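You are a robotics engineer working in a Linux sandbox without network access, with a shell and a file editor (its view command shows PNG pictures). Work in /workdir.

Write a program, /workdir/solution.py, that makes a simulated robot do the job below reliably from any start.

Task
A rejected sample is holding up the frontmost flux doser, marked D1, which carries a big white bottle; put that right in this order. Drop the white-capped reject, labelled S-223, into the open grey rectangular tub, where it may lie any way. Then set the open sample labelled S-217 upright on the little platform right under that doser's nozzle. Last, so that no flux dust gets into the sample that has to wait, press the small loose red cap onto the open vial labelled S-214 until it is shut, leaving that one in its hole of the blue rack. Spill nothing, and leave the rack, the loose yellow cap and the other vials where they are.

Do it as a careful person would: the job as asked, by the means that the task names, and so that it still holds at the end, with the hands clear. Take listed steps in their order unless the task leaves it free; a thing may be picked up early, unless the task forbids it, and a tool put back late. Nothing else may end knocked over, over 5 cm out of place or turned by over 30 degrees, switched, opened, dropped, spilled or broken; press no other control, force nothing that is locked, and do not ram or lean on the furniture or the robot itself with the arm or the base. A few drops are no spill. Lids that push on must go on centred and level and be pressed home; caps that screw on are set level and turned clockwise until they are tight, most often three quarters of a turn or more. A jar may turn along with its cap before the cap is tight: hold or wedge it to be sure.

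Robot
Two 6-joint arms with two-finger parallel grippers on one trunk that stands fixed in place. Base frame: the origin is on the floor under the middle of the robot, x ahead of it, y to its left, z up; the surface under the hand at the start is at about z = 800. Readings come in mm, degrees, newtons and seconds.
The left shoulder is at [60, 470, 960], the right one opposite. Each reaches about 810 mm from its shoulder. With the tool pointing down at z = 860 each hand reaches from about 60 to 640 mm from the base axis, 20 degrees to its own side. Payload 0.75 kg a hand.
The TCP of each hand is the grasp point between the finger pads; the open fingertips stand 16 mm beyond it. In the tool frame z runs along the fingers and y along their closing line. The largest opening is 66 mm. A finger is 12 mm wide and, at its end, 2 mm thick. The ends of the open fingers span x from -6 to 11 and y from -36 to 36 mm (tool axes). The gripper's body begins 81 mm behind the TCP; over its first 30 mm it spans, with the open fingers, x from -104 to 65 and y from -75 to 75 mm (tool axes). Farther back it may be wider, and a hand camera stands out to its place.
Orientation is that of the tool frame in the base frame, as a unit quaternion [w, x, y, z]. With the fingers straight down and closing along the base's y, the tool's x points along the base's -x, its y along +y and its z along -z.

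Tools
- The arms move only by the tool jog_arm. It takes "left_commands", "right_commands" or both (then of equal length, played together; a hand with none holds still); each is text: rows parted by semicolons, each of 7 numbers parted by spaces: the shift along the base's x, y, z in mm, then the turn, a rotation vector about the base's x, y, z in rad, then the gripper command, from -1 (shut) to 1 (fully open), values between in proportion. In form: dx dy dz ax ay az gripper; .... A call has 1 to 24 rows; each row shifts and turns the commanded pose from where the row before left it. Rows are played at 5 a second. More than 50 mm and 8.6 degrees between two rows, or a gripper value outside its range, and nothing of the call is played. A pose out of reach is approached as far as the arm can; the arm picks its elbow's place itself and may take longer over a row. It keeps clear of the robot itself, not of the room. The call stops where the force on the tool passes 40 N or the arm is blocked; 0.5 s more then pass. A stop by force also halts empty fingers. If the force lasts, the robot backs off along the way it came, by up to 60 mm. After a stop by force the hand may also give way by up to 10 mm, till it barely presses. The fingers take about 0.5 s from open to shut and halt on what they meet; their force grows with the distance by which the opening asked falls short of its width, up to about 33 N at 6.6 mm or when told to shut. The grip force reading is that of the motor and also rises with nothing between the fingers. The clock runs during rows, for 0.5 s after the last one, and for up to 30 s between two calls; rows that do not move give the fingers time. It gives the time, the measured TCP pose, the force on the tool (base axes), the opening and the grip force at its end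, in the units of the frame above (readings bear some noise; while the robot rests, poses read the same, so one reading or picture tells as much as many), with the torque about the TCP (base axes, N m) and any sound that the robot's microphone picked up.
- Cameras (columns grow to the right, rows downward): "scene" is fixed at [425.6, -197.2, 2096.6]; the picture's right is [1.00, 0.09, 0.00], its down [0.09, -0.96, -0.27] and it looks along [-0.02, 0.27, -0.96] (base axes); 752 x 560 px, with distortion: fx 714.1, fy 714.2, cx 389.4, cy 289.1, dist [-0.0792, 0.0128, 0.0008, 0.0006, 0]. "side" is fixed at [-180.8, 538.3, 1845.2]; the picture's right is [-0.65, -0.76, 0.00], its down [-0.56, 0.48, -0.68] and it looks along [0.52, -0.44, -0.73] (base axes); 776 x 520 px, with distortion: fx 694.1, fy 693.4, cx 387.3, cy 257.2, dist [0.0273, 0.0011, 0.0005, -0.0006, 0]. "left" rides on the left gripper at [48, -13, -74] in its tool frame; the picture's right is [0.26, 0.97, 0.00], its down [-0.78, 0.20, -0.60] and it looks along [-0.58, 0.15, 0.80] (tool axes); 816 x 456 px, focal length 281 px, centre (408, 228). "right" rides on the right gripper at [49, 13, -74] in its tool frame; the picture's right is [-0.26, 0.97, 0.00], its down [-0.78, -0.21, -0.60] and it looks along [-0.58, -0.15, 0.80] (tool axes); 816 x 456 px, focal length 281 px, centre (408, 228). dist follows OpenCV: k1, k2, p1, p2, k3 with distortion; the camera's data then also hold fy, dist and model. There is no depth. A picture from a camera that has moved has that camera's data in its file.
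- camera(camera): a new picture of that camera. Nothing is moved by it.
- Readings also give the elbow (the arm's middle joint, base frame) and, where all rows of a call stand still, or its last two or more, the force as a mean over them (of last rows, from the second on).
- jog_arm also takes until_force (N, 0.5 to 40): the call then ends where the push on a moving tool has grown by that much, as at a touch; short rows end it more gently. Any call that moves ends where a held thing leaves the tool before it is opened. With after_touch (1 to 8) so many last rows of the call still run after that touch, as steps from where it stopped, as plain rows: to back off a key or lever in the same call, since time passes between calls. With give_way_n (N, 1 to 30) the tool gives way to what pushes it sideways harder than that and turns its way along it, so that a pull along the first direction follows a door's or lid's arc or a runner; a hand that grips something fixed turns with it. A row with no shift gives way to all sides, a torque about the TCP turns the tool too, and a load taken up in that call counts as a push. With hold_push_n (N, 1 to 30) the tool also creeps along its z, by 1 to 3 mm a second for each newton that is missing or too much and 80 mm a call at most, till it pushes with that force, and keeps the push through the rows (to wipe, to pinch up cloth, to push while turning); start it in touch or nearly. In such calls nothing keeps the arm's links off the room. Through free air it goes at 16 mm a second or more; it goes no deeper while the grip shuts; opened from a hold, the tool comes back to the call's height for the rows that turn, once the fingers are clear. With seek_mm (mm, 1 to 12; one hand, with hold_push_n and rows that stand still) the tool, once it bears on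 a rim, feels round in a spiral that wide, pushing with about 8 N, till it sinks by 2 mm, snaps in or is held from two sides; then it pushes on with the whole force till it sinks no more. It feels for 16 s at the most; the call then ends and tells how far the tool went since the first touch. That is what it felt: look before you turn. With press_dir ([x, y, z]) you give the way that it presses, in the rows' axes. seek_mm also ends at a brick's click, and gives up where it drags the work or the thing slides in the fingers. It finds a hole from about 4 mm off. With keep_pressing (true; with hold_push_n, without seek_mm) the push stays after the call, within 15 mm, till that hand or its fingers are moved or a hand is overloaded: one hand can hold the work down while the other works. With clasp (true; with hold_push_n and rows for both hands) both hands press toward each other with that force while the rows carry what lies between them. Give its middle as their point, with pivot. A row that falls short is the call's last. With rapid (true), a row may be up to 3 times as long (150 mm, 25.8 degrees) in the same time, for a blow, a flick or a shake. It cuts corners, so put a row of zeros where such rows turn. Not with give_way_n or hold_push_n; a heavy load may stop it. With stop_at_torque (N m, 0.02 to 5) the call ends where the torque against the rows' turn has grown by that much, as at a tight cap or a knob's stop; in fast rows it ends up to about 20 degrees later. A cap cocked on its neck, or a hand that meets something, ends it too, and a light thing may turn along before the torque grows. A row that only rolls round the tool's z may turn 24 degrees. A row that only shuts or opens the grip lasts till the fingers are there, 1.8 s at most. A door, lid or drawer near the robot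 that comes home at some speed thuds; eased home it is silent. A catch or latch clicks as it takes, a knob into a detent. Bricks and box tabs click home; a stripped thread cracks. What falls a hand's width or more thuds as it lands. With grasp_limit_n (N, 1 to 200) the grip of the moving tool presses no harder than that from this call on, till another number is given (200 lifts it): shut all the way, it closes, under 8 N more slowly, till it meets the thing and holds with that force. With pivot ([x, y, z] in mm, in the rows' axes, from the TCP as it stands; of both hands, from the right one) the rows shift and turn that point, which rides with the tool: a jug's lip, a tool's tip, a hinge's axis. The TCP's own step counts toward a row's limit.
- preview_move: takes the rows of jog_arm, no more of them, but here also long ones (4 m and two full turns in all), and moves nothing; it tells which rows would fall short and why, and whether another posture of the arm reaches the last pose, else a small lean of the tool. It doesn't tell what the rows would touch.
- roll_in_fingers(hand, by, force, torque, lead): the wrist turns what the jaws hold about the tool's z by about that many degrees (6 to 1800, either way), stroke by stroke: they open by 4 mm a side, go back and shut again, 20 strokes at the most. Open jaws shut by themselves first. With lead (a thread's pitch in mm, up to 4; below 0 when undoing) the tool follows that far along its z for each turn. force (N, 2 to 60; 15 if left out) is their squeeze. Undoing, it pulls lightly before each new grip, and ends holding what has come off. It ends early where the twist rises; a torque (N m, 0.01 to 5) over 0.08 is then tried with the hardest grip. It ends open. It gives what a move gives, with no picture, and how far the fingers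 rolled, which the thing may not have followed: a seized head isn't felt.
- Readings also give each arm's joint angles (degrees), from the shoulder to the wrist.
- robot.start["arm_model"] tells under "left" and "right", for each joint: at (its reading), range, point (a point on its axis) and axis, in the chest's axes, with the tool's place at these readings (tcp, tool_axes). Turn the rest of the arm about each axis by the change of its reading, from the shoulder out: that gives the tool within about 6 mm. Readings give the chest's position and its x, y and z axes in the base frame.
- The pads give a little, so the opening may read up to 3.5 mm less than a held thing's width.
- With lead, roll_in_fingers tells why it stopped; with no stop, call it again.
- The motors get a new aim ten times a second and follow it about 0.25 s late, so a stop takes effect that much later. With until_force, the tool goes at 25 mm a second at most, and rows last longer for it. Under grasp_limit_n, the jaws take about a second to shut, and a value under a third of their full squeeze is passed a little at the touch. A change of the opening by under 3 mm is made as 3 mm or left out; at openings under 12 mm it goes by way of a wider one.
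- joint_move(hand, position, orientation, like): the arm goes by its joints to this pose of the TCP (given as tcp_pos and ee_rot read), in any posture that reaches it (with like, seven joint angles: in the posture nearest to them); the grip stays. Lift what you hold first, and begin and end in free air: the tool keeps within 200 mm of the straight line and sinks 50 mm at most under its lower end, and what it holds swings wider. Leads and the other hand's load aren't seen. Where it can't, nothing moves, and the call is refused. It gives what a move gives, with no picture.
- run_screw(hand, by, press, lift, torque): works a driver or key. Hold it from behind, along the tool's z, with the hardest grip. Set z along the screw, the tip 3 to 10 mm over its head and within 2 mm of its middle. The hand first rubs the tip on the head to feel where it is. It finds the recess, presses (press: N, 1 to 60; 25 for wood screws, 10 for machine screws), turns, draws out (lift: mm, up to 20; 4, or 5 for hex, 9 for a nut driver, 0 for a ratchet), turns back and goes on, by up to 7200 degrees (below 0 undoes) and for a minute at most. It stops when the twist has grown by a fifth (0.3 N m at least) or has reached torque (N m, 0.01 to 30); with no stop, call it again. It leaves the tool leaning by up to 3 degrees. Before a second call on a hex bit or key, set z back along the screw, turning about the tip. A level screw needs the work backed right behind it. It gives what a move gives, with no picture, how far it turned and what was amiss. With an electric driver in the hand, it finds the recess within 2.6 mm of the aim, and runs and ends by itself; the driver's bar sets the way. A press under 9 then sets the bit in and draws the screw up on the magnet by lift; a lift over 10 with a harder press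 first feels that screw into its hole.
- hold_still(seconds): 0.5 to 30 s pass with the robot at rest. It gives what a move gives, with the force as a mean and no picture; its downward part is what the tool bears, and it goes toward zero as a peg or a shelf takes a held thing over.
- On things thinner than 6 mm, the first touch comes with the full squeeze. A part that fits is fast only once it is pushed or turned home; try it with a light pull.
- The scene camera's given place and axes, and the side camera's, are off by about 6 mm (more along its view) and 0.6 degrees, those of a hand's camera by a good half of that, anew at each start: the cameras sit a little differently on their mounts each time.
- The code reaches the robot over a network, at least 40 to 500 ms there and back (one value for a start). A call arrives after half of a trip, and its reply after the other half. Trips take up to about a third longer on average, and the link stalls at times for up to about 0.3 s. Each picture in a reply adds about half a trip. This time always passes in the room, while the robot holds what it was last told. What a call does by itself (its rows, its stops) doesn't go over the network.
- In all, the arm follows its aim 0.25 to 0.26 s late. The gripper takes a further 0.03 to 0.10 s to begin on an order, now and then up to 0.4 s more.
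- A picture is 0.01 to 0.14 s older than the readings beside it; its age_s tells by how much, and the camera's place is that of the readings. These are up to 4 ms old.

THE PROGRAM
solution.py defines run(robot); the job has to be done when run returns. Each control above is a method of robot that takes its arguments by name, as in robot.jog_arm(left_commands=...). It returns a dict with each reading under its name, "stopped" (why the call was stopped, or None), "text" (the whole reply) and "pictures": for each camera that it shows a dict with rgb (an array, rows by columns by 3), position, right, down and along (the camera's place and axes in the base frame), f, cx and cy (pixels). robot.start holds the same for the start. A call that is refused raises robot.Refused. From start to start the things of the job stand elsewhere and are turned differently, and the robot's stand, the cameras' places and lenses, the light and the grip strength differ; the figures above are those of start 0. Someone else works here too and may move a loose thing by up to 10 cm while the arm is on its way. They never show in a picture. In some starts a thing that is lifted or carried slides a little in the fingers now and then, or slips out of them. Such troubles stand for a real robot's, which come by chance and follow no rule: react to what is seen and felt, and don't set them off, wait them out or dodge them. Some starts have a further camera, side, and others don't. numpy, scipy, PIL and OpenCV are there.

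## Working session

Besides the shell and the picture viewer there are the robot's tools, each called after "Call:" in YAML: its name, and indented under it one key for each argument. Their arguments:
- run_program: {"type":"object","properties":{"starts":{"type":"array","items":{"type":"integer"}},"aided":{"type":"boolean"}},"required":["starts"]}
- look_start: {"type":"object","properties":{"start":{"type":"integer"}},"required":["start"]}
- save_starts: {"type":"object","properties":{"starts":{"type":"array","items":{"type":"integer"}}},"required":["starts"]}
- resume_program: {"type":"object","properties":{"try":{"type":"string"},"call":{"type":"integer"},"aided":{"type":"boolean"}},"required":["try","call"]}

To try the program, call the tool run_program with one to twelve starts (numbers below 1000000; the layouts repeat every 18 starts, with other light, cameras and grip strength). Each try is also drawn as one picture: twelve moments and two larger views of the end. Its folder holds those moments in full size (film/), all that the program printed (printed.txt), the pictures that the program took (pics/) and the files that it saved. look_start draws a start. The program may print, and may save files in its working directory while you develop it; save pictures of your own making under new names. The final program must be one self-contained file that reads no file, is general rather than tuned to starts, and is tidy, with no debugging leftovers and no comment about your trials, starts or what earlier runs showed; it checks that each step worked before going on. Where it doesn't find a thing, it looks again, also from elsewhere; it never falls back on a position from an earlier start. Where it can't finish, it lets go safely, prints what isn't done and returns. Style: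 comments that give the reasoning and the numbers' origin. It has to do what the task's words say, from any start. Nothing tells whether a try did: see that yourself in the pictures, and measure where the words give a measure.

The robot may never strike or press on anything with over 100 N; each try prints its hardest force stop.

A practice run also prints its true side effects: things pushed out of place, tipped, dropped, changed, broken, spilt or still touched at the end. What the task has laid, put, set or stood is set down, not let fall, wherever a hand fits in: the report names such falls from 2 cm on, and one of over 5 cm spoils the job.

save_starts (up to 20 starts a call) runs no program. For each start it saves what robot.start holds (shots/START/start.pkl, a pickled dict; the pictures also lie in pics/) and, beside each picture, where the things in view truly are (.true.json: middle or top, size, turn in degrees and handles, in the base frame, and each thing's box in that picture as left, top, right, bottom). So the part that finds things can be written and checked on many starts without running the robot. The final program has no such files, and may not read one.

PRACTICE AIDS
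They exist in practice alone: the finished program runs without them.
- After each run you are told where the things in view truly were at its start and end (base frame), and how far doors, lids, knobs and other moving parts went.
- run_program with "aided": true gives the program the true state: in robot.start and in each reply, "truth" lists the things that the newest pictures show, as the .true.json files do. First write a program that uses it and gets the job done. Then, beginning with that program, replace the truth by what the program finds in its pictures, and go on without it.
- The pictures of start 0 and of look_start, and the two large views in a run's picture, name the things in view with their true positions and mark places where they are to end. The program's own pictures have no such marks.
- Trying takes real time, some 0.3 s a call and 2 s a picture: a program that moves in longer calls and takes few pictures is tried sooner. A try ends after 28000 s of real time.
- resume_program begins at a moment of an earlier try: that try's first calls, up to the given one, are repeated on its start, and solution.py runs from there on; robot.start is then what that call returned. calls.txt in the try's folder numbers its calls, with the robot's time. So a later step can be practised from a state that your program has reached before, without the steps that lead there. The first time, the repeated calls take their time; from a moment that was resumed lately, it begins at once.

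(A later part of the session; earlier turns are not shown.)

```bash
cd /workdir && cat src/d_arm.py
```

```text
# ---------------------------------------------------------------------------
# The arms
# ---------------------------------------------------------------------------
# A pose is (x, y, z, azimuth, pitch) in mm and degrees: the TCP, the compass direction in
# which the fingers lean, and how far they point down. They always close on the level.
def pose_of(point, azimuth, pitch):
    return np.r_[point, azimuth, pitch].astype(float)


def shifted(pose, by):
    return pose + np.r_[by, 0, 0]


def tool_axes(pose):
    return about(2, np.radians(pose[..., 3])) @ about(1, np.radians(pose[..., 4] + 90))


def aimed(point, azimuth, pitch, held):
    """The pose that puts a place on the tool (held, in tool axes) at this point."""
    pose = pose_of(point, azimuth, pitch)
    return shifted(pose, -tool_axes(pose) @ held)


def between(a, b, mm, degrees):
    """Poses from just after a up to b, in steps no longer than these."""
    n = int(max(np.linalg.norm((b - a)[:3]) / mm, np.hypot(*(b - a)[3:]) / degrees)) + 1
    return a + (b - a) * np.arange(1, n + 1)[:, None] / n


def eased(a, b, mm):
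    """Like between, with the last step split in three that get shorter."""
    poses = np.r_[[a], between(a, b, mm, mm / 4)]
    return np.r_[poses[1:-1], b + (poses[-2] - b) * np.array([[0.4], [0.12], [0]])]


class Linkage:
    """One arm's geometry, taken from the robot's own arm model.

    Joints, in radians: base, shoulder, elbow, forearm roll, wrist pitch, wrist roll.
    """

    def __init__(self, start, hand):
        model = start["arm_model"][hand]
        points = np.array(model["point"], float)
        self.shoulder = np.array(start["chest position"]) + points[1]
        self.upper = np.linalg.norm(points[3] - points[1])
        self.fore = np.linalg.norm(points[5] - points[3])
        self.hand = np.linalg.norm(np.array(model["tcp"]) - points[5])

    def forward(self, q):
        """(elbow, wrist, TCP, tool axes) for joints q."""
        base = about(2, q[..., 0])
        elbow = self.shoulder + (base @ about(1, q[..., 1]))[..., 2] * self.upper
        forearm = base @ about(1, q[..., 1] + q[..., 2] - np.pi / 2)
        wrist = elbow + forearm[..., 0] * self.fore
        axes = forearm @ about(0, q[..., 3]) @ about(1, q[..., 4]) @ about(0, q[..., 5]) @ about(1, np.pi / 2)
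        return elbow, wrist, wrist + axes[..., 2] * self.hand, axes

    def inverse(self, tcp, axes):
        """Joints with the elbow up and the wrist bent forward; the elbow is straight beyond reach."""
        w = tcp - axes[..., 2] * self.hand - self.shoulder
        d = np.linalg.norm(w, axis=-1)
        a, b = self.upper, self.fore
        base = np.arctan2(w[..., 1], w[..., 0])
        shoulder = np.arccos(w[..., 2] / d) - np.arccos(np.clip((a * a + d * d - b * b) / (2 * a * d), -1, 1))
        elbow = np.pi - np.arccos(np.clip((a * a + b * b - d * d) / (2 * a * b), -1, 1))
        forearm = about(2, base) @ about(1, shoulder + elbow - np.pi / 2)
        m = np.swapaxes(forearm, -1, -2) @ axes @ about(1, -np.pi / 2)
        return np.stack([base, shoulder, elbow, np.arctan2(m[..., 1, 0], -m[..., 2, 0]),
                         np.arccos(np.clip(m[..., 0, 0], -1, 1)), np.arctan2(m[..., 0, 1], m[..., 0, 2])], -1)

    def levers(self, q):
        """The TCP's shift per radian of each joint, as columns."""
        return (self.forward(q + np.eye(6) * 1e-5)[2] - self.forward(q)[2]).T * 1e5

    def torques(self, q, point, force):
        """The joints' torques (N m) that make the place `point` of the tool push with this force."""
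        _, _, tcp, axes = self.forward(np.r_[[q], q + np.eye(6) * 1e-5])
        places = tcp + axes @ point
        return (places[1:] - places[0]) @ force * 100

    @staticmethod
    def slack(q):
        """Degrees left to the nearest joint limit, to a straight elbow or to a straight wrist."""
        low, high = (-150, -80, 14, -170, 14, -170), (150, 78, 138, 170, 121, 170)
        q = np.degrees(q)
        return np.minimum(q - low, high - q).min(-1)

    @staticmethod
    def over_trunk(wrist):
        """Millimetres to spare between the wrist and the trunk's plate (x under 88, z under 882),
        from which the robot keeps the wrist's middle 55 mm away."""
        return np.hypot(np.maximum(wrist[..., 0] - 88, 0), np.maximum(wrist[..., 2] - 882, 0)) - 55


def hand_hull(gap):
    """Points on the hand's outside in tool axes: (body, fingers). The sizes are those of the
    robot's description, and for the parts behind it as measured in the fixed cameras."""
    rail = grid([-26, 30], span(75, 18.75), [-108, -76])
    wrist = grid([-25, 25], [-32, 0, 32], [-215, -190, -165, -140, -115])
    bracket = np.array([(x, y, z) for y in (-23, 0, 23)
                        for x, z in ((-88, -92), (-106, -112), (-106, -132), (-75, -150), (-55, -112))])
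    camera = grid([40, 65], [-26, 0, 26], [-95, -72])
    fingers = np.array([(x * side, (gap / 2 + y) * hand, z) for side in (-1, 1) for hand in (-1, 1)
                        for x, y, z in ((6, 2, 16), (11, 7, -6), (19, 15, -32), (28, 24, -58), (28, 0, -58))])
    return np.r_[rail, wrist, bracket, camera], fingers


class Room:
    """The obstacles, as upright boxes."""

    def __init__(self):
        self.boxes = {}

    def put_machine(self, machine):
        for name, (x0, x1, y0, y1, bottom, top) in FIXED_BOXES.items():
            middle = machine.to_world([(x0 + x1) / 2, (y0 + y1) / 2, 0])
            self.put(name, middle, machine.yaw, x1 - x0, y1 - y0, top, bottom)

    def put(self, name, middle, yaw, length, width, top, bottom=BENCH_Z):
        self.boxes[name] = (at_height(middle, (top + bottom) / 2), about(2, np.radians(yaw)),
                            np.array([length, width, top - bottom]) / 2)

    def distance(self, points, ignore=()):
        nearest = np.full(points.shape[:-1], np.inf)
        flat = points.reshape(-1, 3)
        low, high = flat.min(0), flat.max(0)
        for name, (middle, turn, half) in self.boxes.items():
            extent = np.abs(turn) @ half + 120  # farther boxes do not matter
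            if name in ignore or (middle + extent < low).any() or (middle - extent > high).any():
                continue
            over = np.abs((points - middle) @ turn) - half
            outside = np.sqrt((np.maximum(over, 0) ** 2).sum(-1))
            nearest = np.minimum(nearest, outside + np.minimum(over.max(-1), 0))
        return np.minimum(nearest, 120)


    """Something is not as expected: back off, look round anew and try the step again."""


class Stuck(Exception):
    """A step cannot be done."""


class Held:
    """A round thing in the fingers: the middle of its underside and its axis, in tool axes."""

    def __init__(self, name, width, height, foot, axis):
        self.name, self.width, self.height, self.foot, self.axis = name, width, height, foot, axis

    @property
    def top(self):
        return self.foot + self.axis * self.height

    @property
    def pitch(self):
        """The tool's pitch at which the thing is upright."""
        return float(np.degrees(np.arctan2(-self.axis[2], -self.axis[0])))

    def upright(self, foot, azimuth):
        """The pose that stands the thing upright on this point."""
        return aimed(foot, azimuth, self.pitch, self.foot)

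    def seen(self, top, axis, eye):
        """Weigh a picture's measure of the top and the axis against what was known.

        A picture is good to 0.3 mm across the line of sight, but only to 3 mm along it and to
        2 degrees. A firm hold is good to 1 mm; a thing that has slid went mostly along its axis.
        """
        sight = (top - eye) / np.linalg.norm(top - eye)
        shift, turn = top - self.top, Rotation.align_vectors([axis], [self.axis])[0]
        turned = turn.magnitude() > np.radians(4.5)
        doubt = np.eye(3) * (4 if turned else 1) ** 2
        if np.linalg.norm(np.cross(shift, sight)) > 2.5:
            doubt += np.eye(3) * 1.5 ** 2 + np.outer(self.axis, self.axis) * 8 ** 2
        top = self.top + doubt @ np.linalg.solve(doubt + np.eye(3) * 0.3 ** 2 + np.outer(sight, sight) * 3 ** 2, shift)
        self.axis = (turn ** (1.0 if turned else 0.3)).apply(self.axis)
        self.foot = top - self.axis * self.height

    def hull(self):
        frame = np.array([np.cross(self.axis, [0, 1, 0]), (0, 1, 0), self.axis])
        return self.foot + grid([-CAP_R, CAP_R], [-CAP_R, CAP_R], np.linspace(0, self.height, 3)) @ frame


class Arm:
    # The joints' friction leaves each joint behind its command. Rows: moving down (-) and up (+)
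    # in angle; in degrees, as measured in slow steps. The shoulder's share when it lifts the arm
    # grows with the reach, and is added in lag().
    LAG = np.radians([[-0.05, 0.0, -0.6, -0.15, -0.25, 0.0], [0.15, -0.1, -0.1, 0.15, 0.1, 0.15]])
    LIFT_LAG = np.radians(0.0048)  # per mm of reach
    STIFFNESS = np.array([170, 170, 330, 100, 110, 100])  # N m per rad, from pushes on the bench
    # The readings' errors are followed by a Kalman filter. Its state: the six joints' offsets
    # (degrees), then a shift (mm) and a turn (degrees) for the rest, which is mostly the fixed
    # camera's error. These are their spreads before anything has been seen.
    FIRST_DOUBT = np.array([0.8, 0.6, 0.8, 2.4, 1.5, 2.2, 10, 10, 4, 0.3, 0.3, 0.5])
    OPEN = 66.0

    def __init__(self, robot, hand):
        self.robot, self.hand = robot, hand
        self.link = Linkage(robot.start, hand)
        self.errors, self.doubt = np.zeros(12), np.diag(self.FIRST_DOUBT ** 2)
        self.learnt = np.zeros((2, 6))  # what this arm's lag has beyond LAG
        self.rising = np.ones(6, int)
        self.opening = self.OPEN
        self.held = None
        self.way_out = []  # poses that lead back into free air, the first one last
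        self.mounts = []  # the camera's errors of place, as pictures of the fingers have shown them
        self.snapped = False
        self.read(robot.start)
        self.last_look = self.q
        self.command = self.q  # the joint angles that the robot aims at
        self.pose = pose_of(self.tcp, bearing(self.axes[:, 1]) - 90, 90)
        self.gauge_camera(robot.start["pictures"][hand])

    def read(self, reply):
        w, x, y, z = reply[self.hand + "_ee_rot"]
        self.read_tcp = np.array(reply[self.hand + "_tcp_pos"], float)
        self.read_axes = Rotation.from_quat([x, y, z, w]).as_matrix()
        self.q = self.link.inverse(self.read_tcp, self.read_axes)
        self.read_joints = list(reply[self.hand + "_joint angles"])
        self.gap = reply[self.hand + "_finger_gap"]
        self.force = np.array(reply[self.hand + "_wrist_force"], float)
        self.snapped |= any("heard" in line and "snap" in line for line in reply["text"].splitlines())
        self.reply = reply  # DBG

    def true_pose(self, errors):
        """(TCP, tool axes) if the readings have these errors."""
        tcp, axes = self.link.forward(self.q + np.radians(errors[..., :6]))[2:]
        return tcp + errors[..., 6:9], Rotation.from_rotvec(errors[..., 9:], degrees=True).as_matrix() @ axes

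    def joints(self, poses):
        """The joints' readings at which the tool truly has these poses."""
        turn = Rotation.from_rotvec(self.errors[9:], degrees=True).as_matrix()
        q = self.link.inverse(poses[..., :3] - self.errors[6:9], turn.T @ tool_axes(poses))
        return q - np.radians(self.errors[:6])

    @property
    def tcp(self):
        return self.true_pose(self.errors)[0]

    @property
    def axes(self):
        return self.true_pose(self.errors)[1]

    @property
    def here(self):
        """The pose that the hand is at."""
        azimuth = self.pose[3] + (bearing(self.axes[:, 1]) - 90 - self.pose[3] + 180) % 360 - 180
        fingers = self.axes[:, 2]
        return pose_of(self.tcp, azimuth, np.degrees(np.arctan2(-fingers[2], fingers @ heading(azimuth))))

    def in_room(self, place):
        return self.tcp + self.axes @ place

    def in_hand(self, point):
        return self.axes.T @ (point - self.tcp)

    # --- seeing ---

    def slopes(self):
        """How the TCP (rows 0 to 2) and the tool's turn (rows 3 to 5) change with each of the errors."""
        tcp, axes = self.true_pose(self.errors + np.eye(12) * 1e-3)
        return np.c_[tcp - self.tcp, Rotation.from_matrix(axes @ self.axes.T).as_rotvec(degrees=True)].T * 1e3

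    def believe(self, slopes, surprise, noise, gate=np.inf):
        """Take a measurement into the filter, unless it is more than `gate` spreads off."""
        inverse = np.linalg.inv(slopes @ self.doubt @ slopes.T + np.eye(3) * noise ** 2)
        if surprise @ inverse @ surprise > gate ** 2:
            return False
        gain = self.doubt @ slopes.T @ inverse
        self.errors, self.doubt = self.errors + gain @ surprise, self.doubt - gain @ slopes @ self.doubt
        return True

    def unsettle(self, mm, degrees):
        """Grow less sure of the hand's place and turn. Heights are known better than the rest."""
        self.doubt = self.doubt + np.diag(np.r_[np.zeros(6), mm, mm, 0.6 * mm, degrees, degrees, degrees] ** 2)

    def spread(self):
        """How far the TCP may be from where it is believed, in mm (one standard deviation)."""
        slopes = self.slopes()[:3]
        return float(np.sqrt(np.linalg.eigvalsh(slopes @ self.doubt @ slopes.T).max()))

    def gauge_camera(self, data):
        """The camera sits some millimetres off its given place: the open fingers show how."""
        if self.gap > 45 and len(self.mounts) < 7:
            picture = Picture(data)
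            picture.pos = self.read_axes.T @ (picture.pos - self.read_tcp)
            picture.axes = self.read_axes.T @ picture.axes
            share, offset = locate(picture, lambda eye: finger_outline(self.gap), np.zeros(3), 10)
            note("    fingers", self.hand, share, offset)  # DBG
            if share > 0.8:
                self.mounts.append(offset)

    def look(self, bench_yaw):
        """A picture from this hand, with the camera's true place and axes."""
        data = self.robot.camera(camera=self.hand)["pictures"][self.hand]
        self.gauge_camera(data)
        picture = Picture(data)
        # Joint offsets leave some 4 mm and a quarter of a degree unexplained after a long move.
        moved = min(np.degrees(np.linalg.norm(self.q - self.last_look)), 60)
        self.unsettle(0.5 + 0.06 * moved, 0.03 + 0.004 * moved)
        self.last_look = self.q
        turn = picture.true_turn(bench_yaw)
        if turn is not None:
            surprise = Rotation.from_matrix(turn @ self.read_axes @ self.axes.T).as_rotvec(degrees=True)
            if not self.believe(self.slopes()[3:], surprise, 0.15, gate=5):
                note("    OUTLIER", surprise)  # DBG
                self.unsettle(0, 0.3)  # slanted edges can mislead; if it keeps coming, it is true
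        mount = np.median(self.mounts, 0) if self.mounts else 0
        picture.pos = self.in_room(self.read_axes.T @ (picture.pos - self.read_tcp) - mount)
        picture.axes = self.axes @ self.read_axes.T @ picture.axes
        note("    turn", None if turn is None else surprise)  # DBG
        keep(picture, self, bench_yaw)  # DBG
        return picture

    def fix(self, picture, by):
        """The picture showed a thing of known place so far off: the hand is the other way."""
        eye, axes = self.in_hand(picture.pos), self.axes.T @ picture.axes
        self.believe(self.slopes()[:3], -by, 0.2)
        picture.pos, picture.axes = self.in_room(eye), self.axes @ axes
        note("    fix", by, "errors", self.errors)  # DBG

    # --- planning ---

    def clearance(self, room, poses, ignore=(), fingers=True, gap=None):
        """For each pose, the least distance of arm, hand and load from the obstacles;
        negative where the arm cannot take the pose."""
        q = self.joints(poses)
        elbow, wrist = (p + self.errors[6:9] for p in self.link.forward(q + np.radians(self.errors[:6]))[:2])
        # Balls along the links: (share of the link, radius).
        upper, fore = np.array([(0.5, 30), (0.75, 30), (1, 52)]), np.array(
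            [(0.15, 48), (0.3, 42), (0.45, 22), (0.6, 22), (0.72, 34), (0.86, 38), (1, 38)])
        balls = np.concatenate([a[..., None, :] + (b - a)[..., None, :] * parts[:, :1] for a, b, parts in
                                ((self.link.shoulder + 0 * elbow, elbow, upper), (elbow, wrist, fore))], -2)
        body, tips = hand_hull(max(self.gap, self.opening) if gap is None else gap)
        hull = np.vstack([body] + [tips] * fingers + ([self.held.hull()] if fingers and self.held else []))
        hull = poses[..., None, :3] + hull @ np.swapaxes(tool_axes(poses), -1, -2)
        radii = np.r_[upper[:, 1], fore[:, 1], np.zeros(hull.shape[-2])]
        points = np.concatenate([balls, hull], -2)
        free = room.distance(points, ignore)
        if "bench" not in ignore:
            free = np.minimum(free, points[..., 2] - BENCH_Z)
        slack = np.minimum(self.link.slack(q), self.link.over_trunk(self.link.forward(q)[1]))
        return np.where(slack < 0, slack - 50, (free - radii).min(-1))

    def best(self, room, plans, ignore=(), cost=0.0, enough=25.0, **hull):
        """(clearance, plan) of the best of these plans, each a list of poses."""
        plans = np.array(plans)
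        free = self.clearance(room, plans, ignore, **hull).min(1)
        slack = self.link.slack(self.joints(plans)).min(1)
        k = (np.minimum(free, enough) + 0.4 * np.minimum(slack, 20) - cost).argmax()
        return float(free[k]), plans[k]

    def route(self, room, goal, margin=40.0):
        """Corners of a short way to the goal that keeps the margin where it can."""
        start = self.here
        ends = np.minimum(self.clearance(room, np.array([start, goal])), margin)

        def cost(a, b):
            poses = between(a, b, 15, 5)
            # Near either end no more room can be asked for than there is at that end.
            wanted = np.minimum(margin, np.minimum(*(room_there - 2 + 0.25 * np.linalg.norm(poses[:, :3] - end[:3], axis=1)
                                                     for room_there, end in zip(ends, (start, goal)))))
            free = self.clearance(room, poses)
            jumps = np.abs(np.diff(self.joints(np.r_[[a], poses]), axis=0)).max() > 0.6
            if jumps or (free < np.minimum(wanted, 12)).any() or (free < -50).any():
                return np.inf
            return len(poses) + (np.maximum(wanted - free, 0) ** 2).sum() / 25

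        direct = cost(start, goal)
        if direct < len(between(start, goal, 15, 5)) + 2:
            return [goal]
        # Otherwise search a graph of free poses scattered round both ends, and above them.
        random = np.random.default_rng(0)
        nodes = start + (goal - start) * random.choice([0, 0, 0.25, 0.5, 0.75, 1, 1], (900, 1))
        size = random.uniform(0.1, 1, (900, 1))
        nodes += size * random.uniform([-220, -220, -30, -50, -25], [120, 220, 380, 50, 25], (900, 5))
        if self.held:  # it keeps its lean
            nodes[:, 4] = np.clip(nodes[:, 4], *sorted((start[4], goal[4])))
        raised = [shifted(end, UP * h) for end in (start, goal) for h in (50, 100, 170)]
        nodes = np.r_[raised, nodes]
        nodes = np.r_[[start, goal], nodes[self.clearance(room, nodes) > 0.7 * margin][:130]]
        # Edges start at their bare length and are only checked once a shortest way uses them.
        steps = np.abs(nodes[:, None] - nodes)
        costs = np.maximum(np.linalg.norm(steps[..., :3], axis=2) / 15, np.hypot(steps[..., 3], steps[..., 4]) / 5)
        costs += np.maximum(np.abs(self.joints(nodes)[:, None] - self.joints(nodes)).max(2) - 3.3, 0) * 1e3 + 1
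        checked = {}
        best = (direct, [goal])
        for _ in range(1500):
            before = dijkstra(costs, indices=0, return_predecessors=True)[1]
            way = [1]
            while way[0] > 0:
                way.insert(0, before[way[0]])
            if way[0] < 0:
                break
            edges = list(zip(way, way[1:]))
            if sum(costs[e] for e in edges) * 1.25 >= best[0]:
                break
            for i, j in edges:
                if (i, j) not in checked:
                    checked[i, j] = costs[i, j] = cost(nodes[i], nodes[j]) + 1
            total = sum(costs[e] for e in edges)
            if total < best[0]:
                best = (total, list(nodes[way[1:]]))
        if not np.isfinite(best[0]):
            raise Stuck("the %s arm finds no free way" % self.hand)
        return best[1]

    # --- moving ---

    def lag(self, q, rising):
        lag = (self.LAG + self.learnt)[rising, np.arange(6)]
        if not rising[1]:
            lag[1] -= self.LIFT_LAG * apart(self.link.forward(q)[2], self.link.shoulder)
        return lag

    def rows(self, commands):
        """These joint commands as rows of jog_arm, each with the command that it ends at."""
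        rows, last = [], self.command
        for q in commands:
            (p0, p1), (r0, r1) = self.link.forward(np.array([last, q]))[2:]
            shift, turn = p1 - p0, Rotation.from_matrix(r1 @ r0.T).as_rotvec()
            n = int(max(np.linalg.norm(shift) / 48, np.linalg.norm(turn) / 0.145)) + 1  # the limits of a row
            text = " ".join("%.5f" % v for v in (*shift / n, *turn / n, 2 * self.opening / self.OPEN - 1))
            rows += [(text, last + (q - last) * (k + 1) / n) for k in range(n)]
            last = q
        return rows

    def anchor(self):
        """Make the robot's command known. Rows only shift it, and at the start and after a stop it
        lies up to a centimetre from the readings; a joint move to the present pose pins it."""
        self.command = self.q + self.resting(self.q)
        tcp, axes = self.link.forward(self.command)[2:]
        x, y, z, w = Rotation.from_matrix(axes).as_quat().tolist()
        try:
            self.read(self.robot.joint_move(hand=self.hand, position=tcp.tolist(), orientation=[w, x, y, z],
                                            like=self.read_joints))
        except self.robot.Refused:
            note("REFUSED anchor")  # DBG
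            pass  # then the offset is learnt along with the lag

    def send(self, commands):
        """Play these joint commands. Returns why the robot stopped early, or None."""
        rows = self.rows(commands)
        for k in range(0, len(rows), 24):
            call = rows[k:k + 24]
            reply = self.robot.jog_arm(**{self.hand + "_commands": ";".join(text for text, _ in call)})
            self.read(reply)
            self.command = call[-1][1]
            trace(self, reply)  # DBG
            if reply["stopped"] or "out of reach" in reply["text"]:
                note("stopped", reply["stopped"], [l for l in reply["text"].splitlines() if "reach" in l])  # DBG
                self.anchor()
                return reply["stopped"] or "out of reach"
        return None

    def resting(self, q):
        """The lag in the middle of the friction's band, where the joints do not creep."""
        return (self.lag(q, np.zeros(6, int)) + self.lag(q, np.ones(6, int))) / 2

    def drive(self, path, learn=True):
        """Go through these joint angles with each joint's command led by its lag."""
        commands, last, rising = [], self.q, self.rising
        command, since = self.command, self.q  # since: where each joint last turned back
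        for q in path:
            moves = np.abs(q - last) > 0.0004
            now = np.where(moves, q > last, rising).astype(int)
            since = np.where(now != rising, last, since)
            if moves[1] and abs((last + self.lag(last, now) - command)[1]) > 0.012:
                # Take up the shoulder's wide band before the other joints set off.
                band = np.eye(6)[1] * (last + self.lag(last, now) - command)
                commands += [command + band * share for share in (0.65, 0.9)]
            rising, last = now, np.where(moves, q, last)
            command = np.where(moves, q + self.lag(q, rising), command)
            commands.append(command)
        self.rising = rising
        stopped = self.send(commands + [command, command])  # the arm follows late, and swings in
        if learn and not stopped:
            self.learnt[rising, np.arange(6)] += 0.6 * np.where(np.abs(last - since) > 0.0004, last - self.q, 0)
            self.learnt = np.clip(self.learnt, -0.025, 0.025)
        return stopped

    def follow(self, poses, touch=False):
        """Go through these poses. Unless a touch is intended, a stop means that something is amiss."""
        self.pose = np.array(poses[-1], float)
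        stopped = self.drive(self.joints(np.asarray(poses)), learn=not touch)
        note("    follow", self.hand, self.pose, "err", self.tcp - self.pose[:3], "F", self.force, "gap", self.gap)  # DBG
        self.check_hold()
        if stopped and not touch:
            raise Again(stopped)

    def slide(self, goal, step=12.0, touch=False):
        """A straight move that slows down at its end."""
        self.follow(eased(self.here, goal, step), touch)

    def settle(self, tolerance=1.0, rise=0.0, tries=8):
        """Close in on the present pose, on the level to the tolerance and in height to twice that.

        In small steps the joints stick and then jump by half a degree, but after a run-up of a
        degree or so they land within about 0.5 mm of where they did before. So the three large
        joints repeat the same run-up with a corrected aim, while the wrist stays as it is.
        """
        inward = heading(bearing(self.link.shoulder - self.tcp))
        run_up = inward * 9 + np.cross(UP, inward) * 7 + UP * rise
        for left in range(tries, -1, -1):
            miss = self.pose[:3] - self.tcp
            near = max(np.hypot(miss[0], miss[1]), abs(miss[2]) / 2) < tolerance
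            if near or not left:
                return near
            way = miss + run_up * np.array([[0.5], [1], [1], [0.7], [0.45], [0.25], [0.12], [0.04], [0]])
            steps = np.linalg.solve(self.link.levers(self.q)[:, :3], way.T).T
            stopped = self.drive(self.q + np.pad(steps, ((0, 0), (0, 3))))
            if stopped:
                raise Again(stopped)
            note("      trim", 3, "err", self.tcp - self.pose[:3])  # DBG

    def travel(self, room, goal, step=30.0):
        poses, last = [], self.here
        for corner in self.route(room, goal):
            poses += list(eased(last, corner, step))  # slowing down keeps the corner sharp
            last = corner
        self.follow(poses)

    def relax(self):
        """Take off what the command presses beyond a touch; the joints' friction keeps the hand there."""
        self.send([self.q + self.resting(self.q)] * 2)

    def press(self, place, most):
        """Push this place of the tool straight down, harder step by step, till something snaps,
        the force reads `most` or what is pushed gives way.

        The joints give like springs, the wrist most, so a command that just lies lower would also
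        skid sideways. Each joint is led by the torque that the push asks of it instead.
        """
        base, spot, sideways = self.q + self.resting(self.q), self.in_room(place), np.zeros(3)
        for newtons in range(10, 57, 4):
            lead = self.link.torques(self.q, place, sideways - UP * newtons) / self.STIFFNESS
            stopped = self.send([base + lead] * 2)
            sideways -= 0.8 * at_height(self.in_room(place) - spot, 0)  # newtons per mm of drift
            note("    press", newtons, "F", self.force, "drift", self.in_room(place) - spot, self.snapped, truly(self, "vial cap", spot))  # DBG
            if self.snapped or stopped or self.force[2] > most or self.in_room(place)[2] < spot[2] - 6:
                break
        self.relax()

    def open(self, opening, rows=3):
        self.opening, self.held = opening, None
        self.send([self.command] * rows)

    def grasp(self, name, foot, width, height):
        """Shut the fingers on an upright round thing that stands on this point; they centre it."""
        held = Held(name, width, height, self.in_hand(foot) * [1, 0, 1], self.axes.T @ UP)
        self.open(width + 8, 2)  # first most of the way, so that they do not knock it
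        self.open(0, 4)
        self.held = held
        self.check_hold()

    def check_hold(self):
        """The fingers must stand apart by the held thing's width; their pads give by up to 3.5 mm."""
        if self.held and not -5 < self.gap - self.held.width < 2:
            name = self.held.name
            self.open(self.held.width + 20)
            raise Again("%s is not in the fingers" % name)
```

```bash
cd /workdir && sed -n 1,290p src/e_job.py
```

```text
# ---------------------------------------------------------------------------
# The job
# ---------------------------------------------------------------------------
SIDE_PITCH = 25.0  # the hand then passes 19 mm under the doser's barrel, and its camera 19 mm over the bench
CAP_PITCH = 65.0  # steep enough for the hand's camera to clear the bench and the rack's vials
FINGERTIP = np.array([4.5, 0.0, 16.0])  # the middle of the fingers' ends, in tool axes
FINGER_EDGE = np.array([8.3, 0.0, 16.0])  # their lowest point while the hand leans
PARKING = {"left": (230, 520, 1150), "right": (230, -520, 1150)}  # beside the bench, out of the cameras' way
ATTEMPTS = 6


class Job:
    def __init__(self, robot):
        self.robot = robot
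        self.left, self.right = Arm(robot, "left"), Arm(robot, "right")
        self.room, self.machine = Room(), None
        self.spot_machine(Picture(robot.start["pictures"]["scene"]))
        # Where things were last seen: the middles of the tub's opening, of rims and of the cap's top.
        self.tub = self.tub_yaw = self.sample = self.cap = self.waiting = self.rims = None
        self.reject_is_dropped = self.sample_is_set = self.cap_is_on = False
        self.hidden_tub = np.zeros(3)  # where the tub stood when the hand last hid all of it

    # --- looking round ---

    def look(self, arm):
        return arm.look(self.machine.yaw if self.machine else 0.0)

    def back_out(self, arm):
        while arm.way_out:
            arm.slide(arm.way_out.pop(), 8)

    def park(self, arm):
        self.back_out(arm)
        parked = pose_of(PARKING[arm.hand], 0, arm.held.pitch if arm.held else 90)  # nothing held is tipped
        if arm.held:
            parked[0] += 130 * np.cos(np.radians(parked[4]))  # so that the wrist has room
        if np.abs(arm.here - parked).max() > 15:
            arm.travel(self.room, parked)

    def fixed_view(self, camera="scene"):
        picture = Picture(self.robot.camera(camera=camera)["pictures"][camera])
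        keep(picture)  # DBG
        return picture

    def views(self):
        """Pictures of the bench: from the fixed cameras first, then from the empty hands held over it."""
        for camera in ("scene", "side"):
            if camera in self.robot.start["pictures"]:
                yield self.fixed_view(camera)
        for arm, side in ((self.left, 1), (self.right, -1)):
            if not arm.held:
                arm.open(arm.OPEN, 1)
                for x, y, pitch in ((240, 280, 80), (240, 90, 80), (330, 170, 95)):
                    arm.travel(self.room, pose_of((x, side * y, 1070), -side * 15, pitch))
                    yield self.look(arm)
                self.park(arm)

    def survey(self, *needed):
        """Find the loose things anew, with both arms out of the way."""
        self.park(self.left)
        self.park(self.right)
        # The rack comes before S-217, whose rim looks like those in the rack.
        spotters = {"the tub": self.spot_tub, "S-223 in the tub": self.spot_dropped, "the rack": self.spot_rack,
                    "S-214": self.spot_waiting, "S-217": self.spot_sample, "the red cap": self.spot_cap}
        for picture in self.views():
            if self.machine or self.spot_machine(picture):
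                self.machine.adopt(picture)
                spotters = {name: spot for name, spot in spotters.items() if not spot(picture)}
            note("survey: missing", list(spotters), "tub", self.tub, self.tub_yaw, "sample", self.sample, "cap", self.cap, "waiting", self.waiting)  # DBG
            missing = [name for name in needed if name in spotters]
            if not missing:
                self.park(self.left)
                self.park(self.right)
                return
        raise Stuck("cannot find " + " and ".join(missing))

    def spot_machine(self, picture):
        self.machine = find_machine(picture)
        if self.machine:
            self.room.put_machine(self.machine)
        return self.machine is not None

    def spot_tub(self, picture):
        score, middle, yaw = find_tub(picture, self.machine.bench_places(3, TUB_H, 25), self.reject_is_dropped)
        if score > 0.72:
            self.tub, self.tub_yaw = middle, yaw
            self.room.put("tub", middle, yaw, TUB_L, TUB_W, BENCH_Z + TUB_H)
        return score > 0.72

    def spot_dropped(self, picture):
        return self.reject_is_dropped and self.spot_tub(picture) and tub_is_filled(picture, self.tub, self.tub_yaw)

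    def spot_rack(self, picture):
        rack = find_rack(picture, self.machine)
        if rack:
            self.room.put("rack", *rack, RACK_L, RACK_W, BENCH_Z + RACK_FLOOR + VIAL_H + CAP_LID)
        return rack is not None

    def spot_sample(self, picture):
        """S-217 is the one open vial that stands on the bench itself."""
        if "rack" not in self.room.boxes:
            return False
        places = self.machine.bench_places(2, VIAL_H, 10)
        yellow = picture.sample("yellow", picture.project(places)) > 0.4  # the yellow cap's edge shines like a rim
        score, rim = find_rims(picture, places[~yellow & (self.room.distance(places - UP * 30, ["sample"]) > 8)], 1)[0]
        if score > 0.6:
            self.sample = rim
            self.room.put("sample", rim, 0, 2 * VIAL_R, 2 * VIAL_R, BENCH_Z + VIAL_H)
        return score > 0.6

    def spot_cap(self, picture):
        caps = [cap for cap in find_caps(picture, "red", BENCH_Z + CAP_H)
                if self.machine.free_bench(cap[None], 10)[0] and self.room.distance(cap[None])[0] > 8]
        if caps:
            self.cap = caps[0]
        return bool(caps) or self.cap_is_on

    def spot_waiting(self, picture):
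        """The samples stand in the rack's front row, with the blanks behind them. S-214 is the
        one that is open, or on which the red cap has been laid."""
        rack = find_rack(picture, self.machine)
        if rack is None:
            return False
        middle, yaw = rack
        holes = at_height(middle, BENCH_Z + RACK_FLOOR + VIAL_H) + rack_holes(yaw)
        places = (holes[:, None] + grid(span(7.5, 1.5), span(7.5, 1.5), [0])).reshape(-1, 3)
        rims = [rim for score, rim in find_rims(picture, places, 6) if score > 0.65]
        caps = [cap - UP * CAP_LID for cap in find_caps(picture, "red", holes[0, 2] + CAP_LID)
                if np.linalg.norm(holes - cap, axis=1).min() < 14]
        back = heading(yaw + 90) * np.sign(heading(yaw + 90) @ heading(self.machine.yaw))
        front = [vial for vial in caps or rims if (vial - middle) @ back < 0]
        if front and rims:
            self.waiting, self.rims, self.cap_is_on = front[0], np.array(rims), bool(caps)
        return bool(front and rims)

    def sight(self, arm, outline_from, place, least, name, extra=5.0, needed=True):
        """Fix the hand's position on a thing that should be at this place, and return the picture.

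        It is only looked for as far off as the readings' error can explain, or `extra` mm more:
        beyond that it has been moved, and the fixed camera has to tell where to.
        """
        picture = self.look(arm)
        reach = 2.5 * arm.spread() + extra
        share, found = locate(picture, outline_from, place, reach, min(reach, 18))
        note("  sight", name, share, found - place, "reach %.0f" % reach)  # DBG
        if share > least and np.linalg.norm(found - place) < reach:
            arm.fix(picture, found - place)
        elif needed:
            arm.unsettle(8, 0.3)
            raise Again("%s is not seen where it was" % name)
        return picture

    def gauge(self, arm, picture, outline_from, searches, least):
        """Measure by its top how the held thing sits: it shifts as the fingers shut, and may slide
        or turn between them. Searches: (mm, degrees), tried in turn."""
        held = arm.held
        for reach, lean in searches:
            upright = Rotation.align_vectors([arm.axes @ held.axis], [UP])[0].as_matrix()
            share, top, turn = locate_leaning(picture, outline_from, arm.in_room(held.top), reach, upright, arm.axes[:, 1], lean)
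            note("  gauge", share, "top", arm.in_hand(top) - held.top, "lean", float(np.degrees(np.arcsin(np.cross(held.axis, arm.axes.T @ turn[:, 2])[1]))))  # DBG
            if share > least:
                held.seen(arm.in_hand(top), arm.axes.T @ turn[:, 2], arm.in_hand(picture.pos))
                note("    held", held.top, held.pitch)  # DBG
                return

    def set_down(self, arm, wanted=lambda spot: True):
        """Stand what the arm holds on the nearest free and wanted spot of the bench."""
        self.back_out(arm)
        held = arm.held
        spots = self.machine.to_world(grid(np.arange(-440, -279, 40), np.arange(-640, 41, 40), [BENCH_Z]))
        spots = spots[self.room.distance(spots + UP * 30) > 50]
        if self.cap is not None and held.name != "the red cap":
            spots = spots[np.linalg.norm(spots - self.cap, axis=1) > 90]
        for spot in spots[np.argsort(np.linalg.norm(spots - arm.tcp, axis=1))]:
            azimuths = span(120, 10)
            plans = [[held.upright(spot + UP * up, azimuth) for up in (0, 25, 55)] for azimuth in azimuths]
            free, (down, hover, above) = arm.best(self.room, plans, ["bench"], 0.02 * np.abs(azimuths - arm.pose[3]), gap=56)
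            if free > 24 and wanted(spot):
                break
        else:
            raise Stuck("there is no free spot for %s" % held.name)
        note("set down", down)  # DBG
        arm.travel(self.room, hover)
        arm.way_out = [above]
        arm.slide(shifted(down, -UP * 8), 3, touch=True)  # past any error of height, so that it stands
        arm.relax()
        arm.open(56, 4)
        self.back_out(arm)

    # --- at the doser ---

    def fix_on_doser(self, least, with_reject=False, **how):
        return self.sight(self.left, lambda eye: doser_outline(eye, with_reject), self.machine.origin, least, "D1", **how)

    def doser_azimuth(self, height, pitch):
        """The direction from which the arm has most room to reach a vial in the cup at this height."""
        seat = self.machine.origin + UP * (SEAT_Z + height)
        plans = [[pose_of(seat - heading(azimuth) * back + UP * up, azimuth, pitch) for back, up in ((4, 0), (4, 21), (50, 21))]
                 for azimuth in np.arange(0, 61, 2.5) + self.machine.yaw]
        free, plan = self.left.best(self.room, plans, DOSER_PARTS, enough=50, fingers=False)
        note("doser plan", free, plan[0])  # DBG
        if free < 5:
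            raise Stuck("D1 is out of reach")
        return plan[0, 3]

    def view_doser(self):
        """Look at the doser from 130 mm off, well clear of it whatever the readings' error."""
        arm = self.left
        arm.open(arm.OPEN, 1)
        views = [[pose_of(self.machine.origin + UP * 1055 - heading(azimuth) * 130, azimuth, SIDE_PITCH)]
                 for azimuth in np.arange(10, 70, 5) + self.machine.yaw]
        arm.travel(self.room, arm.best(self.room, views, enough=60)[1][0])
        return self.fix_on_doser(0.55, extra=25)

    def stands_in_cup(self, picture, outline_from, height, least):
        """Whether the picture shows a vial's top where it is when the vial stands in the cup, whose
        bore leaves it 3 mm of play."""
        expected = self.machine.origin + UP * (SEAT_Z + height)
        share, top = locate(picture, outline_from, expected, 10)
        note("  in cup", share, top - expected)  # DBG
        return share > least and apart(top, expected) < 7 and abs(top[2] - expected[2]) < 3

    # --- step 1: the reject ---

    def take_reject(self):
        arm, seat, height = self.left, self.machine.origin + UP * SEAT_Z, VIAL_H + CAP_LID
        self.view_doser()
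        azimuth = self.doser_azimuth(40, SIDE_PITCH)
        grasp = pose_of(seat + UP * 40 - heading(azimuth) * 4, azimuth, SIDE_PITCH)
        outside = shifted(grasp, -heading(azimuth) * 50)
        arm.travel(self.room, outside)
        if not self.stands_in_cup(self.fix_on_doser(0.4, True), white_cap_outline, height, 0.6):
            raise Again("S-223 does not stand under the nozzle")
        arm.way_out = [outside]
        arm.slide(grasp)
        self.fix_on_doser(0.25, True, needed=False)
        arm.settle(1.5)
        arm.grasp("S-223", seat, 2 * VIAL_R, height)
        # The cup is 14.5 mm deep and the nozzle is 25 mm over the cap: the lift has to end in between.
        arm.way_out = [shifted(outside, UP * 19), shifted(grasp, UP * 19)]
        lifted = 0.0
        for _ in range(4):
            arm.slide(shifted(arm.here, UP * (18.5 - lifted)), 6)
            picture = self.fix_on_doser(0.2, needed=False)
            share, top = locate(picture, white_cap_outline, arm.in_room(arm.held.top), 15)
            if share > 0.65:
                arm.held.foot = arm.in_hand(top) - arm.held.axis * height
            lifted = arm.in_room(arm.held.foot)[2] - SEAT_Z
            note("  lifted", share, float(lifted), arm.held.foot, truly(arm, "rejected sample vial", seat))  # DBG
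            if lifted > 16:
                break
        arm.way_out = [shifted(arm.here, UP * (19.5 - lifted) - heading(azimuth) * 50)]
        self.back_out(arm)

    def drop_reject(self):
        arm = self.left
        outward = bearing(self.tub - arm.link.shoulder)
        options = grid(outward + span(60, 10), [90, 80, 70, 60])

        def plan(azimuth, pitch):
            """A view with the tub beside the vial in the picture; over the opening; and down till
            the vial's foot is 10 mm inside."""
            return [aimed(self.tub, azimuth, pitch, [0, 85, 95])] + [
                aimed(self.tub + UP * up, azimuth, 40, arm.held.foot) for up in (18, -10)]

        awkward = (90 - options[:, 1]) * 0.2 + np.abs(options[:, 0] - outward - 30) * 0.05
        free, (view, hover, low) = arm.best(self.room, [plan(*o) for o in options], ["tub"], awkward, enough=40)
        note("tub plan", free, view)  # DBG
        arm.travel(self.room, view)
        self.sight(arm, lambda eye: tub_outline(eye, self.tub_yaw), self.tub, 0.5, "the tub")
        above = shifted(hover, UP * 30)
        arm.follow(np.r_[between(arm.here, above, 25, 6), eased(above, hover, 12)])
        arm.way_out = [above]
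        # The hand now hides most of the tub from the fixed camera, but some of its rim shows, and
        # must not have moved. If the tub then turns out to stand where it stood, it was only hidden.
        shown = far_tub_outline(self.tub_yaw).scores(self.fixed_view(), self.tub[None], 2)[0]
        note("  peek", float(shown))  # DBG
        if shown < 0.12 and apart(self.tub, self.hidden_tub) > 5:
            self.hidden_tub = self.tub
            raise Again("the tub is not seen under the hand")
        arm.slide(low)
        note("  low", truly(arm, "rejected sample vial", self.tub), truly(arm, "reject tub", self.tub))  # DBG
        arm.open(arm.OPEN, 4)
        self.reject_is_dropped = True

    def remove_reject(self):
        if not self.reject_is_dropped:
            self.survey("the tub")
```

```bash
cd /workdir && sed -n 290,560p src/e_job.py; cat src/z_debug.py; cat tools/kin.py tools/fake.py
```

```text
            self.survey("the tub")
            if not self.left.held:
                self.take_reject()
            self.drop_reject()
        self.survey("S-223 in the tub")

    # --- step 2: S-217 ---

    def vial_grasp(self, rim, pitch, enough=25.0):
        """(clearance, poses) of the best grasp 14 mm under this rim, and of the way down to it."""
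        azimuths = span(120, 5)
        plans = [[pose_of(rim + UP * (up - 14) - heading(azimuth) * 4 * (pitch < 45), azimuth, pitch) for up in (0, 25, 55)]
                 for azimuth in azimuths]
        awkward = 0.02 * np.abs(azimuths - bearing(rim - self.left.link.shoulder))
        return self.left.best(self.room, plans, ["sample", "bench"], awkward, enough, gap=56)

    def take_sample(self, plan):
        arm = self.left
        grasp, _, above = plan
        arm.open(56, 1)
        arm.travel(self.room, aimed(self.sample, grasp[3], max(grasp[4], 50), [0, 0, 90]))
        self.sight(arm, rim_outline, self.sample, 0.6, "S-217")
        arm.slide(above)
        self.sight(arm, rim_outline, self.sample, 0.4, "S-217")
        arm.way_out = [above]
        arm.slide(grasp)
        arm.settle(1.5, 4)
        arm.grasp("S-217", at_height(self.sample, BENCH_Z), 2 * VIAL_R, VIAL_H)
        del self.room.boxes["sample"]
        self.back_out(arm)

    def fetch_sample(self):
        """Take S-217 from the side, as the doser needs. Where the tub or the panel is in the way
        of that, first move it to a free spot with a grasp from above."""
        for _ in range(3):
            self.survey("the tub", "S-217")
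            free, plan = self.vial_grasp(self.sample, SIDE_PITCH, 35)
            note("side plan", free, plan[0])  # DBG
            if free > 18:
                return self.take_sample(plan)
            free, plan = max((self.vial_grasp(self.sample, pitch) for pitch in (90, 75, 60)), key=lambda g: min(g[0], 15))
            note("steep plan", free, plan[0])  # DBG
            if free < 0:
                break
            self.take_sample(plan)
            self.gauge(self.left, self.look(self.left), rim_outline, [(12, 10)], 0.8)
            self.set_down(self.left, lambda spot: self.vial_grasp(spot + UP * VIAL_H, SIDE_PITCH, 45)[0] > 40)
        raise Stuck("there is no room to take S-217")

    def seat_sample(self):
        """The vial has to pass between the cup's edge and the nozzle, with 6 mm to spare above and
        below, and then down into a bore that is 3 mm wider on each side."""
        arm, held, seat = self.left, self.left.held, self.machine.origin + UP * SEAT_Z
        azimuth = self.doser_azimuth(48, held.pitch)

        def over_seat(height, back=0.0):
            return held.upright(seat + UP * height - heading(azimuth) * back, azimuth)

        def foot_from_seat():
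            self.gauge(arm, self.fix_on_doser(0.25, needed=False), rim_outline, [(8, 5), (22, 25)], 0.7)
            note("  miss", arm.in_room(held.foot) - seat, truly(arm, "sample vial", seat))  # DBG
            return arm.in_room(held.foot) - seat

        arm.travel(self.room, over_seat(21, 70))
        self.fix_on_doser(0.35, extra=15)
        for _ in range(8):
            arm.slide(over_seat(21, 45), 8)
            arm.way_out = []
            if abs(foot_from_seat()[2] - 21) > 4:
                continue
            if not 10 < held.pitch < 31:  # beyond that the hand meets the barrel, or the arm the mixer
                self.set_down(arm)
                raise Again("S-217 has turned in the fingers")
            arm.way_out = [over_seat(21, 45), over_seat(21)]
            # Stopping just short lets the joints go on in the same direction, which keeps them exact.
            arm.slide(over_seat(21, 1.5), 8)
            if np.hypot(*foot_from_seat()[:2]) > 4.5:
                continue
            arm.follow(np.r_[between(arm.here, over_seat(17), 1.5, 1), eased(over_seat(17), over_seat(-4), 4)], touch=True)
            if foot_from_seat()[2] < 5:
                break
            arm.slide(over_seat(20), 6)  # it stands on the cup's edge
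        else:
            raise Again("S-217 does not go into the cup")
        arm.relax()
        arm.open(50, 4)
        self.sample_is_set = True
        arm.way_out = [shifted(arm.here, UP * 4 - heading(azimuth) * 55)]
        self.back_out(arm)
        return self.fix_on_doser(0.3)

    def set_sample(self):
        if self.sample_is_set:
            picture = self.view_doser()
        else:
            if not self.left.held:
                self.fetch_sample()
            picture = self.seat_sample()
        if not self.stands_in_cup(picture, rim_outline, VIAL_H, 0.55):
            raise Again("S-217 is not seen under the nozzle")

    # --- step 3: the cap ---

    def take_cap(self):
        arm = self.right
        options = grid(np.arange(-60, 91, 5), [CAP_PITCH, 78, 90])
        plans = [[aimed(at_height(self.cap, BENCH_Z + up), azimuth, pitch, FINGERTIP) for up in (2, 22, 70)] for azimuth, pitch in options]
        awkward = np.abs(options[:, 0] - bearing(self.cap - arm.link.shoulder)) * 0.05 + (options[:, 1] - CAP_PITCH) * 2
        free, (grasp, hover, view) = arm.best(self.room, plans, ["bench"], awkward, gap=56)
        note("cap plan", free, grasp)  # DBG
        if free < -5:
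            raise Stuck("there is no room to take the red cap")
        arm.open(56, 1)
        arm.travel(self.room, view)
        self.sight(arm, cap_outline, self.cap, 0.7, "the red cap")
        arm.slide(hover)
        self.sight(arm, cap_outline, self.cap, 0.7, "the red cap")
        arm.way_out = [view]
        arm.slide(shifted(grasp, UP * 5), 6)
        arm.settle(1.2)
        # The cap is only 8 mm high, so the fingertips go down onto the bench. Then the push is
        # taken off them, so that they can slide shut.
        arm.slide(shifted(grasp, -UP * 4), 4, touch=True)
        arm.send([arm.q + 0.3 * arm.resting(arm.q) + 0.7 * arm.lag(arm.q, np.array([1, 0, 0, 1, 0, 1])) * [0, 1, 1, 0, 1, 0]] * 2)
        self.sight(arm, cap_outline, self.cap, 0.7, "the red cap")
        arm.grasp("the red cap", at_height(self.cap, BENCH_Z), 2 * CAP_R, CAP_H)
        note("  cap in hand", arm.held.top, "F", arm.force)  # DBG
        self.back_out(arm)

    def rack_azimuth(self, pitch):
        """Diagonally to the rack's rows the fingers pass between the neighbouring vials."""
        options = self.machine.yaw + np.array([45, 35, 55, 25, 0, -45, 90])
        plans = [[aimed(self.waiting + UP * up, azimuth, pitch, FINGERTIP) for up in (55, -5)] for azimuth in options]
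        free, plan = self.right.best(self.room, plans, ["rack"], np.arange(len(options)) * 2, gap=46)
        note("rack plan", free, plan[1])  # DBG
        if free < 5:
            raise Stuck("S-214 is out of reach")
        return plan[0, 3]

    def fix_on_rack(self):
        """One rim could be taken for its neighbour, 42 mm on, but the pattern of them all cannot."""
        arm = self.right
        arm.travel(self.room, aimed(self.waiting + UP * 85, self.rack_azimuth(CAP_PITCH), CAP_PITCH, FINGERTIP))
        self.sight(arm, lambda eye: rims_outline(eye, self.rims - self.waiting), self.waiting, 0.6, "the rack", extra=20)

    def lay_cap_on(self):
        """Let the cap go just over the rim. From up to 2.5 mm off it drops into place by itself."""
        arm, held, rim = self.right, self.right.held, self.waiting
        azimuth = self.rack_azimuth(held.pitch)

        def over_rim(height):
            return held.upright(rim + UP * height, azimuth)

        arm.travel(self.room, over_rim(45))
        self.sight(arm, rim_outline, rim, 0.6, "S-214")
        arm.way_out = [arm.pose]
        arm.slide(over_rim(25), 6)
        picture = self.sight(arm, rim_outline, rim, 0.4, "S-214")
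        self.gauge(arm, picture, cap_outline, [(6, 10), (12, 25)], 0.7)
        note("  cap gauge", truly(arm, "vial cap", rim))  # DBG
        # The way down ends short of a push, which would drag the vial about in its hole.
        aim = np.zeros(3)
        for _ in range(5):
            arm.slide(shifted(over_rim(7), aim), 6)
            arm.settle(0.8, 4, tries=4)
            note(" settled", truly(arm, "vial cap", rim), truly(arm, "sample vial", rim))  # DBG
            arm.slide(shifted(over_rim(0), aim), 3, touch=True)
            miss = arm.in_room(held.foot) - rim
            note(" down", miss, truly(arm, "vial cap", rim), truly(arm, "sample vial", rim))  # DBG
            if np.hypot(miss[0], miss[1]) < 1.2 and miss[2] < 2:
                break
            aim -= 0.7 * miss
        arm.open(44, 4)
        self.cap_is_on = True
        arm.slide(over_rim(25))

    def see_cap_on(self):
        """(whether it lies level and centred, the middle of its top) of the cap on S-214."""
        expected = self.waiting + UP * (CAP_LID + 0.5)
        picture = self.look(self.right)
        share, top = locate(picture, cap_outline, expected, 6)
        note("  cap lies", share, top - expected, truly(self.right, "vial cap", expected))  # DBG
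        if share > 0.78 and apart(top, expected) < 3.5 and abs(top[2] - expected[2]) < 2.5:
            return True, top
        caps = [cap for cap, size in picture.blobs("red", 0.28, expected[2]) if size > 25 and apart(cap, expected) < 15]
        if not caps:
            self.cap_is_on = False
            raise Again("the cap has not stayed on S-214")
        return False, caps[0]

    def press_cap(self):
        """Press the cap's middle with the shut fingertips; it snaps home at about 22 N."""
        arm, rim = self.right, self.waiting
        azimuth, pitch = arm.pose[3:]

        def over(point, place=FINGER_EDGE):
            return aimed(point, azimuth, pitch, place)

        for most in (30, 36, 36, None):
            level, top = self.see_cap_on()
            arm.way_out = [over(rim + UP * 55)]
            if not level:  # pressing would push it into the vial's mouth, so take it off to lay it anew
                arm.open(50)
                arm.slide(over(at_height(top, rim[2] - 3), FINGERTIP), 4)
                arm.grasp("the red cap", top - UP * CAP_H, 2 * CAP_R, CAP_H)
                self.cap_is_on = arm.snapped = False
                raise Again("the cap lies askew")
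            if arm.snapped:
                return
            if most:
                arm.open(0)
                arm.slide(over(top + UP * 5), 6)
                arm.settle(1.2, 4, tries=4)
                arm.slide(over(top - UP * 3), 3, touch=True)
                arm.press(FINGER_EDGE, most)
                arm.slide(over(rim + UP * 28))
                arm.open(50)
        raise Stuck("the cap does not snap on")

    def shut_waiting(self):
        arm = self.right
        if arm.held:
            self.survey("S-214")
        else:
            self.survey("S-214", "the red cap")
            arm.open(56, 1)
            self.fix_on_rack()
            if not self.cap_is_on:
                self.take_cap()
        if arm.held:
            self.lay_cap_on()
        else:
            arm.slide(aimed(self.waiting + UP * 28, *arm.pose[3:], FINGER_EDGE))
        self.press_cap()

    # --- the whole ---

    def attempt(self, step):
        for _ in range(ATTEMPTS):
            try:
                return step()
            except Again as trouble:
                reason = str(trouble)
                note("AGAIN", reason, self.left.gap, self.right.gap)  # DBG
        raise Stuck(reason)

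    def withdraw(self, arm):
        """Stand down what the hand still holds, and take it out of the way."""
        if arm.held:
            self.set_down(arm)
        self.park(arm)


def run(robot):
    job = Job(robot)
    job.left.anchor()
    job.right.anchor()
    steps = [("drop S-223 into the tub", job.remove_reject), ("set S-217 under D1's nozzle", job.set_sample),
             ("shut S-214 with the red cap", job.shut_waiting)]
    try:
        while steps:
            job.attempt(steps[0][1])
            del steps[0]
        print("Done.")
    except (Stuck, robot.Refused) as trouble:
        print("Stopped: %s. Not done: %s." % (trouble, "; ".join(name for name, _ in steps)))
    for arm in (job.left, job.right):
        try:
            job.attempt(lambda: job.withdraw(arm))
        except (Stuck, robot.Refused) as trouble:
            print("The %s arm stays where it is: %s." % (arm.hand, trouble))


import pickle, sys
np.set_printoptions(precision=1, suppress=True, linewidth=220)
_n = [0, 0.0, {}, 0]
def note(*a):
    with open('notes.txt', 'a') as f:
        print("%3.0f" % _n[1], *[("%.2f" % x) if isinstance(x, float) else x for x in a], file=f)
def keep(p, arm=None, yaw=None):
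    _n[0] += 1
    f = sys._getframe(1); names = []
    while f and len(names) < 8:
        names.append(f.f_code.co_name); f = f.f_back
    tag = [n for n in names if n not in ('look', 'fix_on_doser', 'views', 'sight', 'foot_from_seat')][0]
    d = dict(jpg=cv2.imencode('.png', p.rgb)[1], position=p.pos, right=p.axes[:, 0], down=p.axes[:, 1], along=p.axes[:, 2], f=p.focal[0], fy=p.focal[1], cx=p.centre[0], cy=p.centre[1], dist=p.dist, yaw=yaw)
    if arm is not None: d.update(tcp=arm.tcp, axes=arm.axes, gap=arm.gap, errors=arm.errors, q=arm.q, held=arm.held and (arm.held.foot, arm.held.axis), hand=arm.hand, pose=arm.pose, truth=arm.reply.get('truth'))
    pickle.dump(d, open('k%03d_%s.pkl' % (_n[0], tag), 'wb'))
    note('  picture', _n[0], tag)
def truly(arm, name, near):
    T = [t for t in arm.reply.get('truth') or [] if t['name'] == name]
    if T:
        t = min(T, key=lambda t: apart(t['centre'], near))
        return name, t['centre'], t['tilt']
    return ''
def trace(arm, reply):
    _n[1] = reply['time_s']; _n[3] += 1
    for l in reply['text'].splitlines():
        if 'heard' in l: note('  !!', l)
    for t in reply.get('truth') or []:
        if t['name'] in ('reject tub', 'small vial rack', 'rejected sample vial'):
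            old = _n[2].get(t['name'])
            if old is not None and np.linalg.norm(np.subtract(old, t['centre'])) > 3 and not (t['name'][:8] == 'rejected' and arm.opening == 0): note('  truth moved', t['name'], old, t['centre'], t['tilt'])
            _n[2][t['name']] = t['centre']
# a kinematic stand-in: arms go exactly where they are told
exec(open('/workdir/tools/evalscene.py').read())
def teleport(self,poses,touch=False):
    self.pose=np.array(poses[-1],float); self.q=self.joints(self.pose); self.n=getattr(self,'n',0)+len(poses)
Arm.follow=teleport
Arm.send=lambda s,c:None
Arm.look=lambda s,y:None
exec(open('/workdir/tools/dev.py').read())
import solution
solution.keep=lambda *a,**k:None
class Fake:
    def __init__(s,n): s.start=start(n)
    def camera(s,camera): return s.start
```

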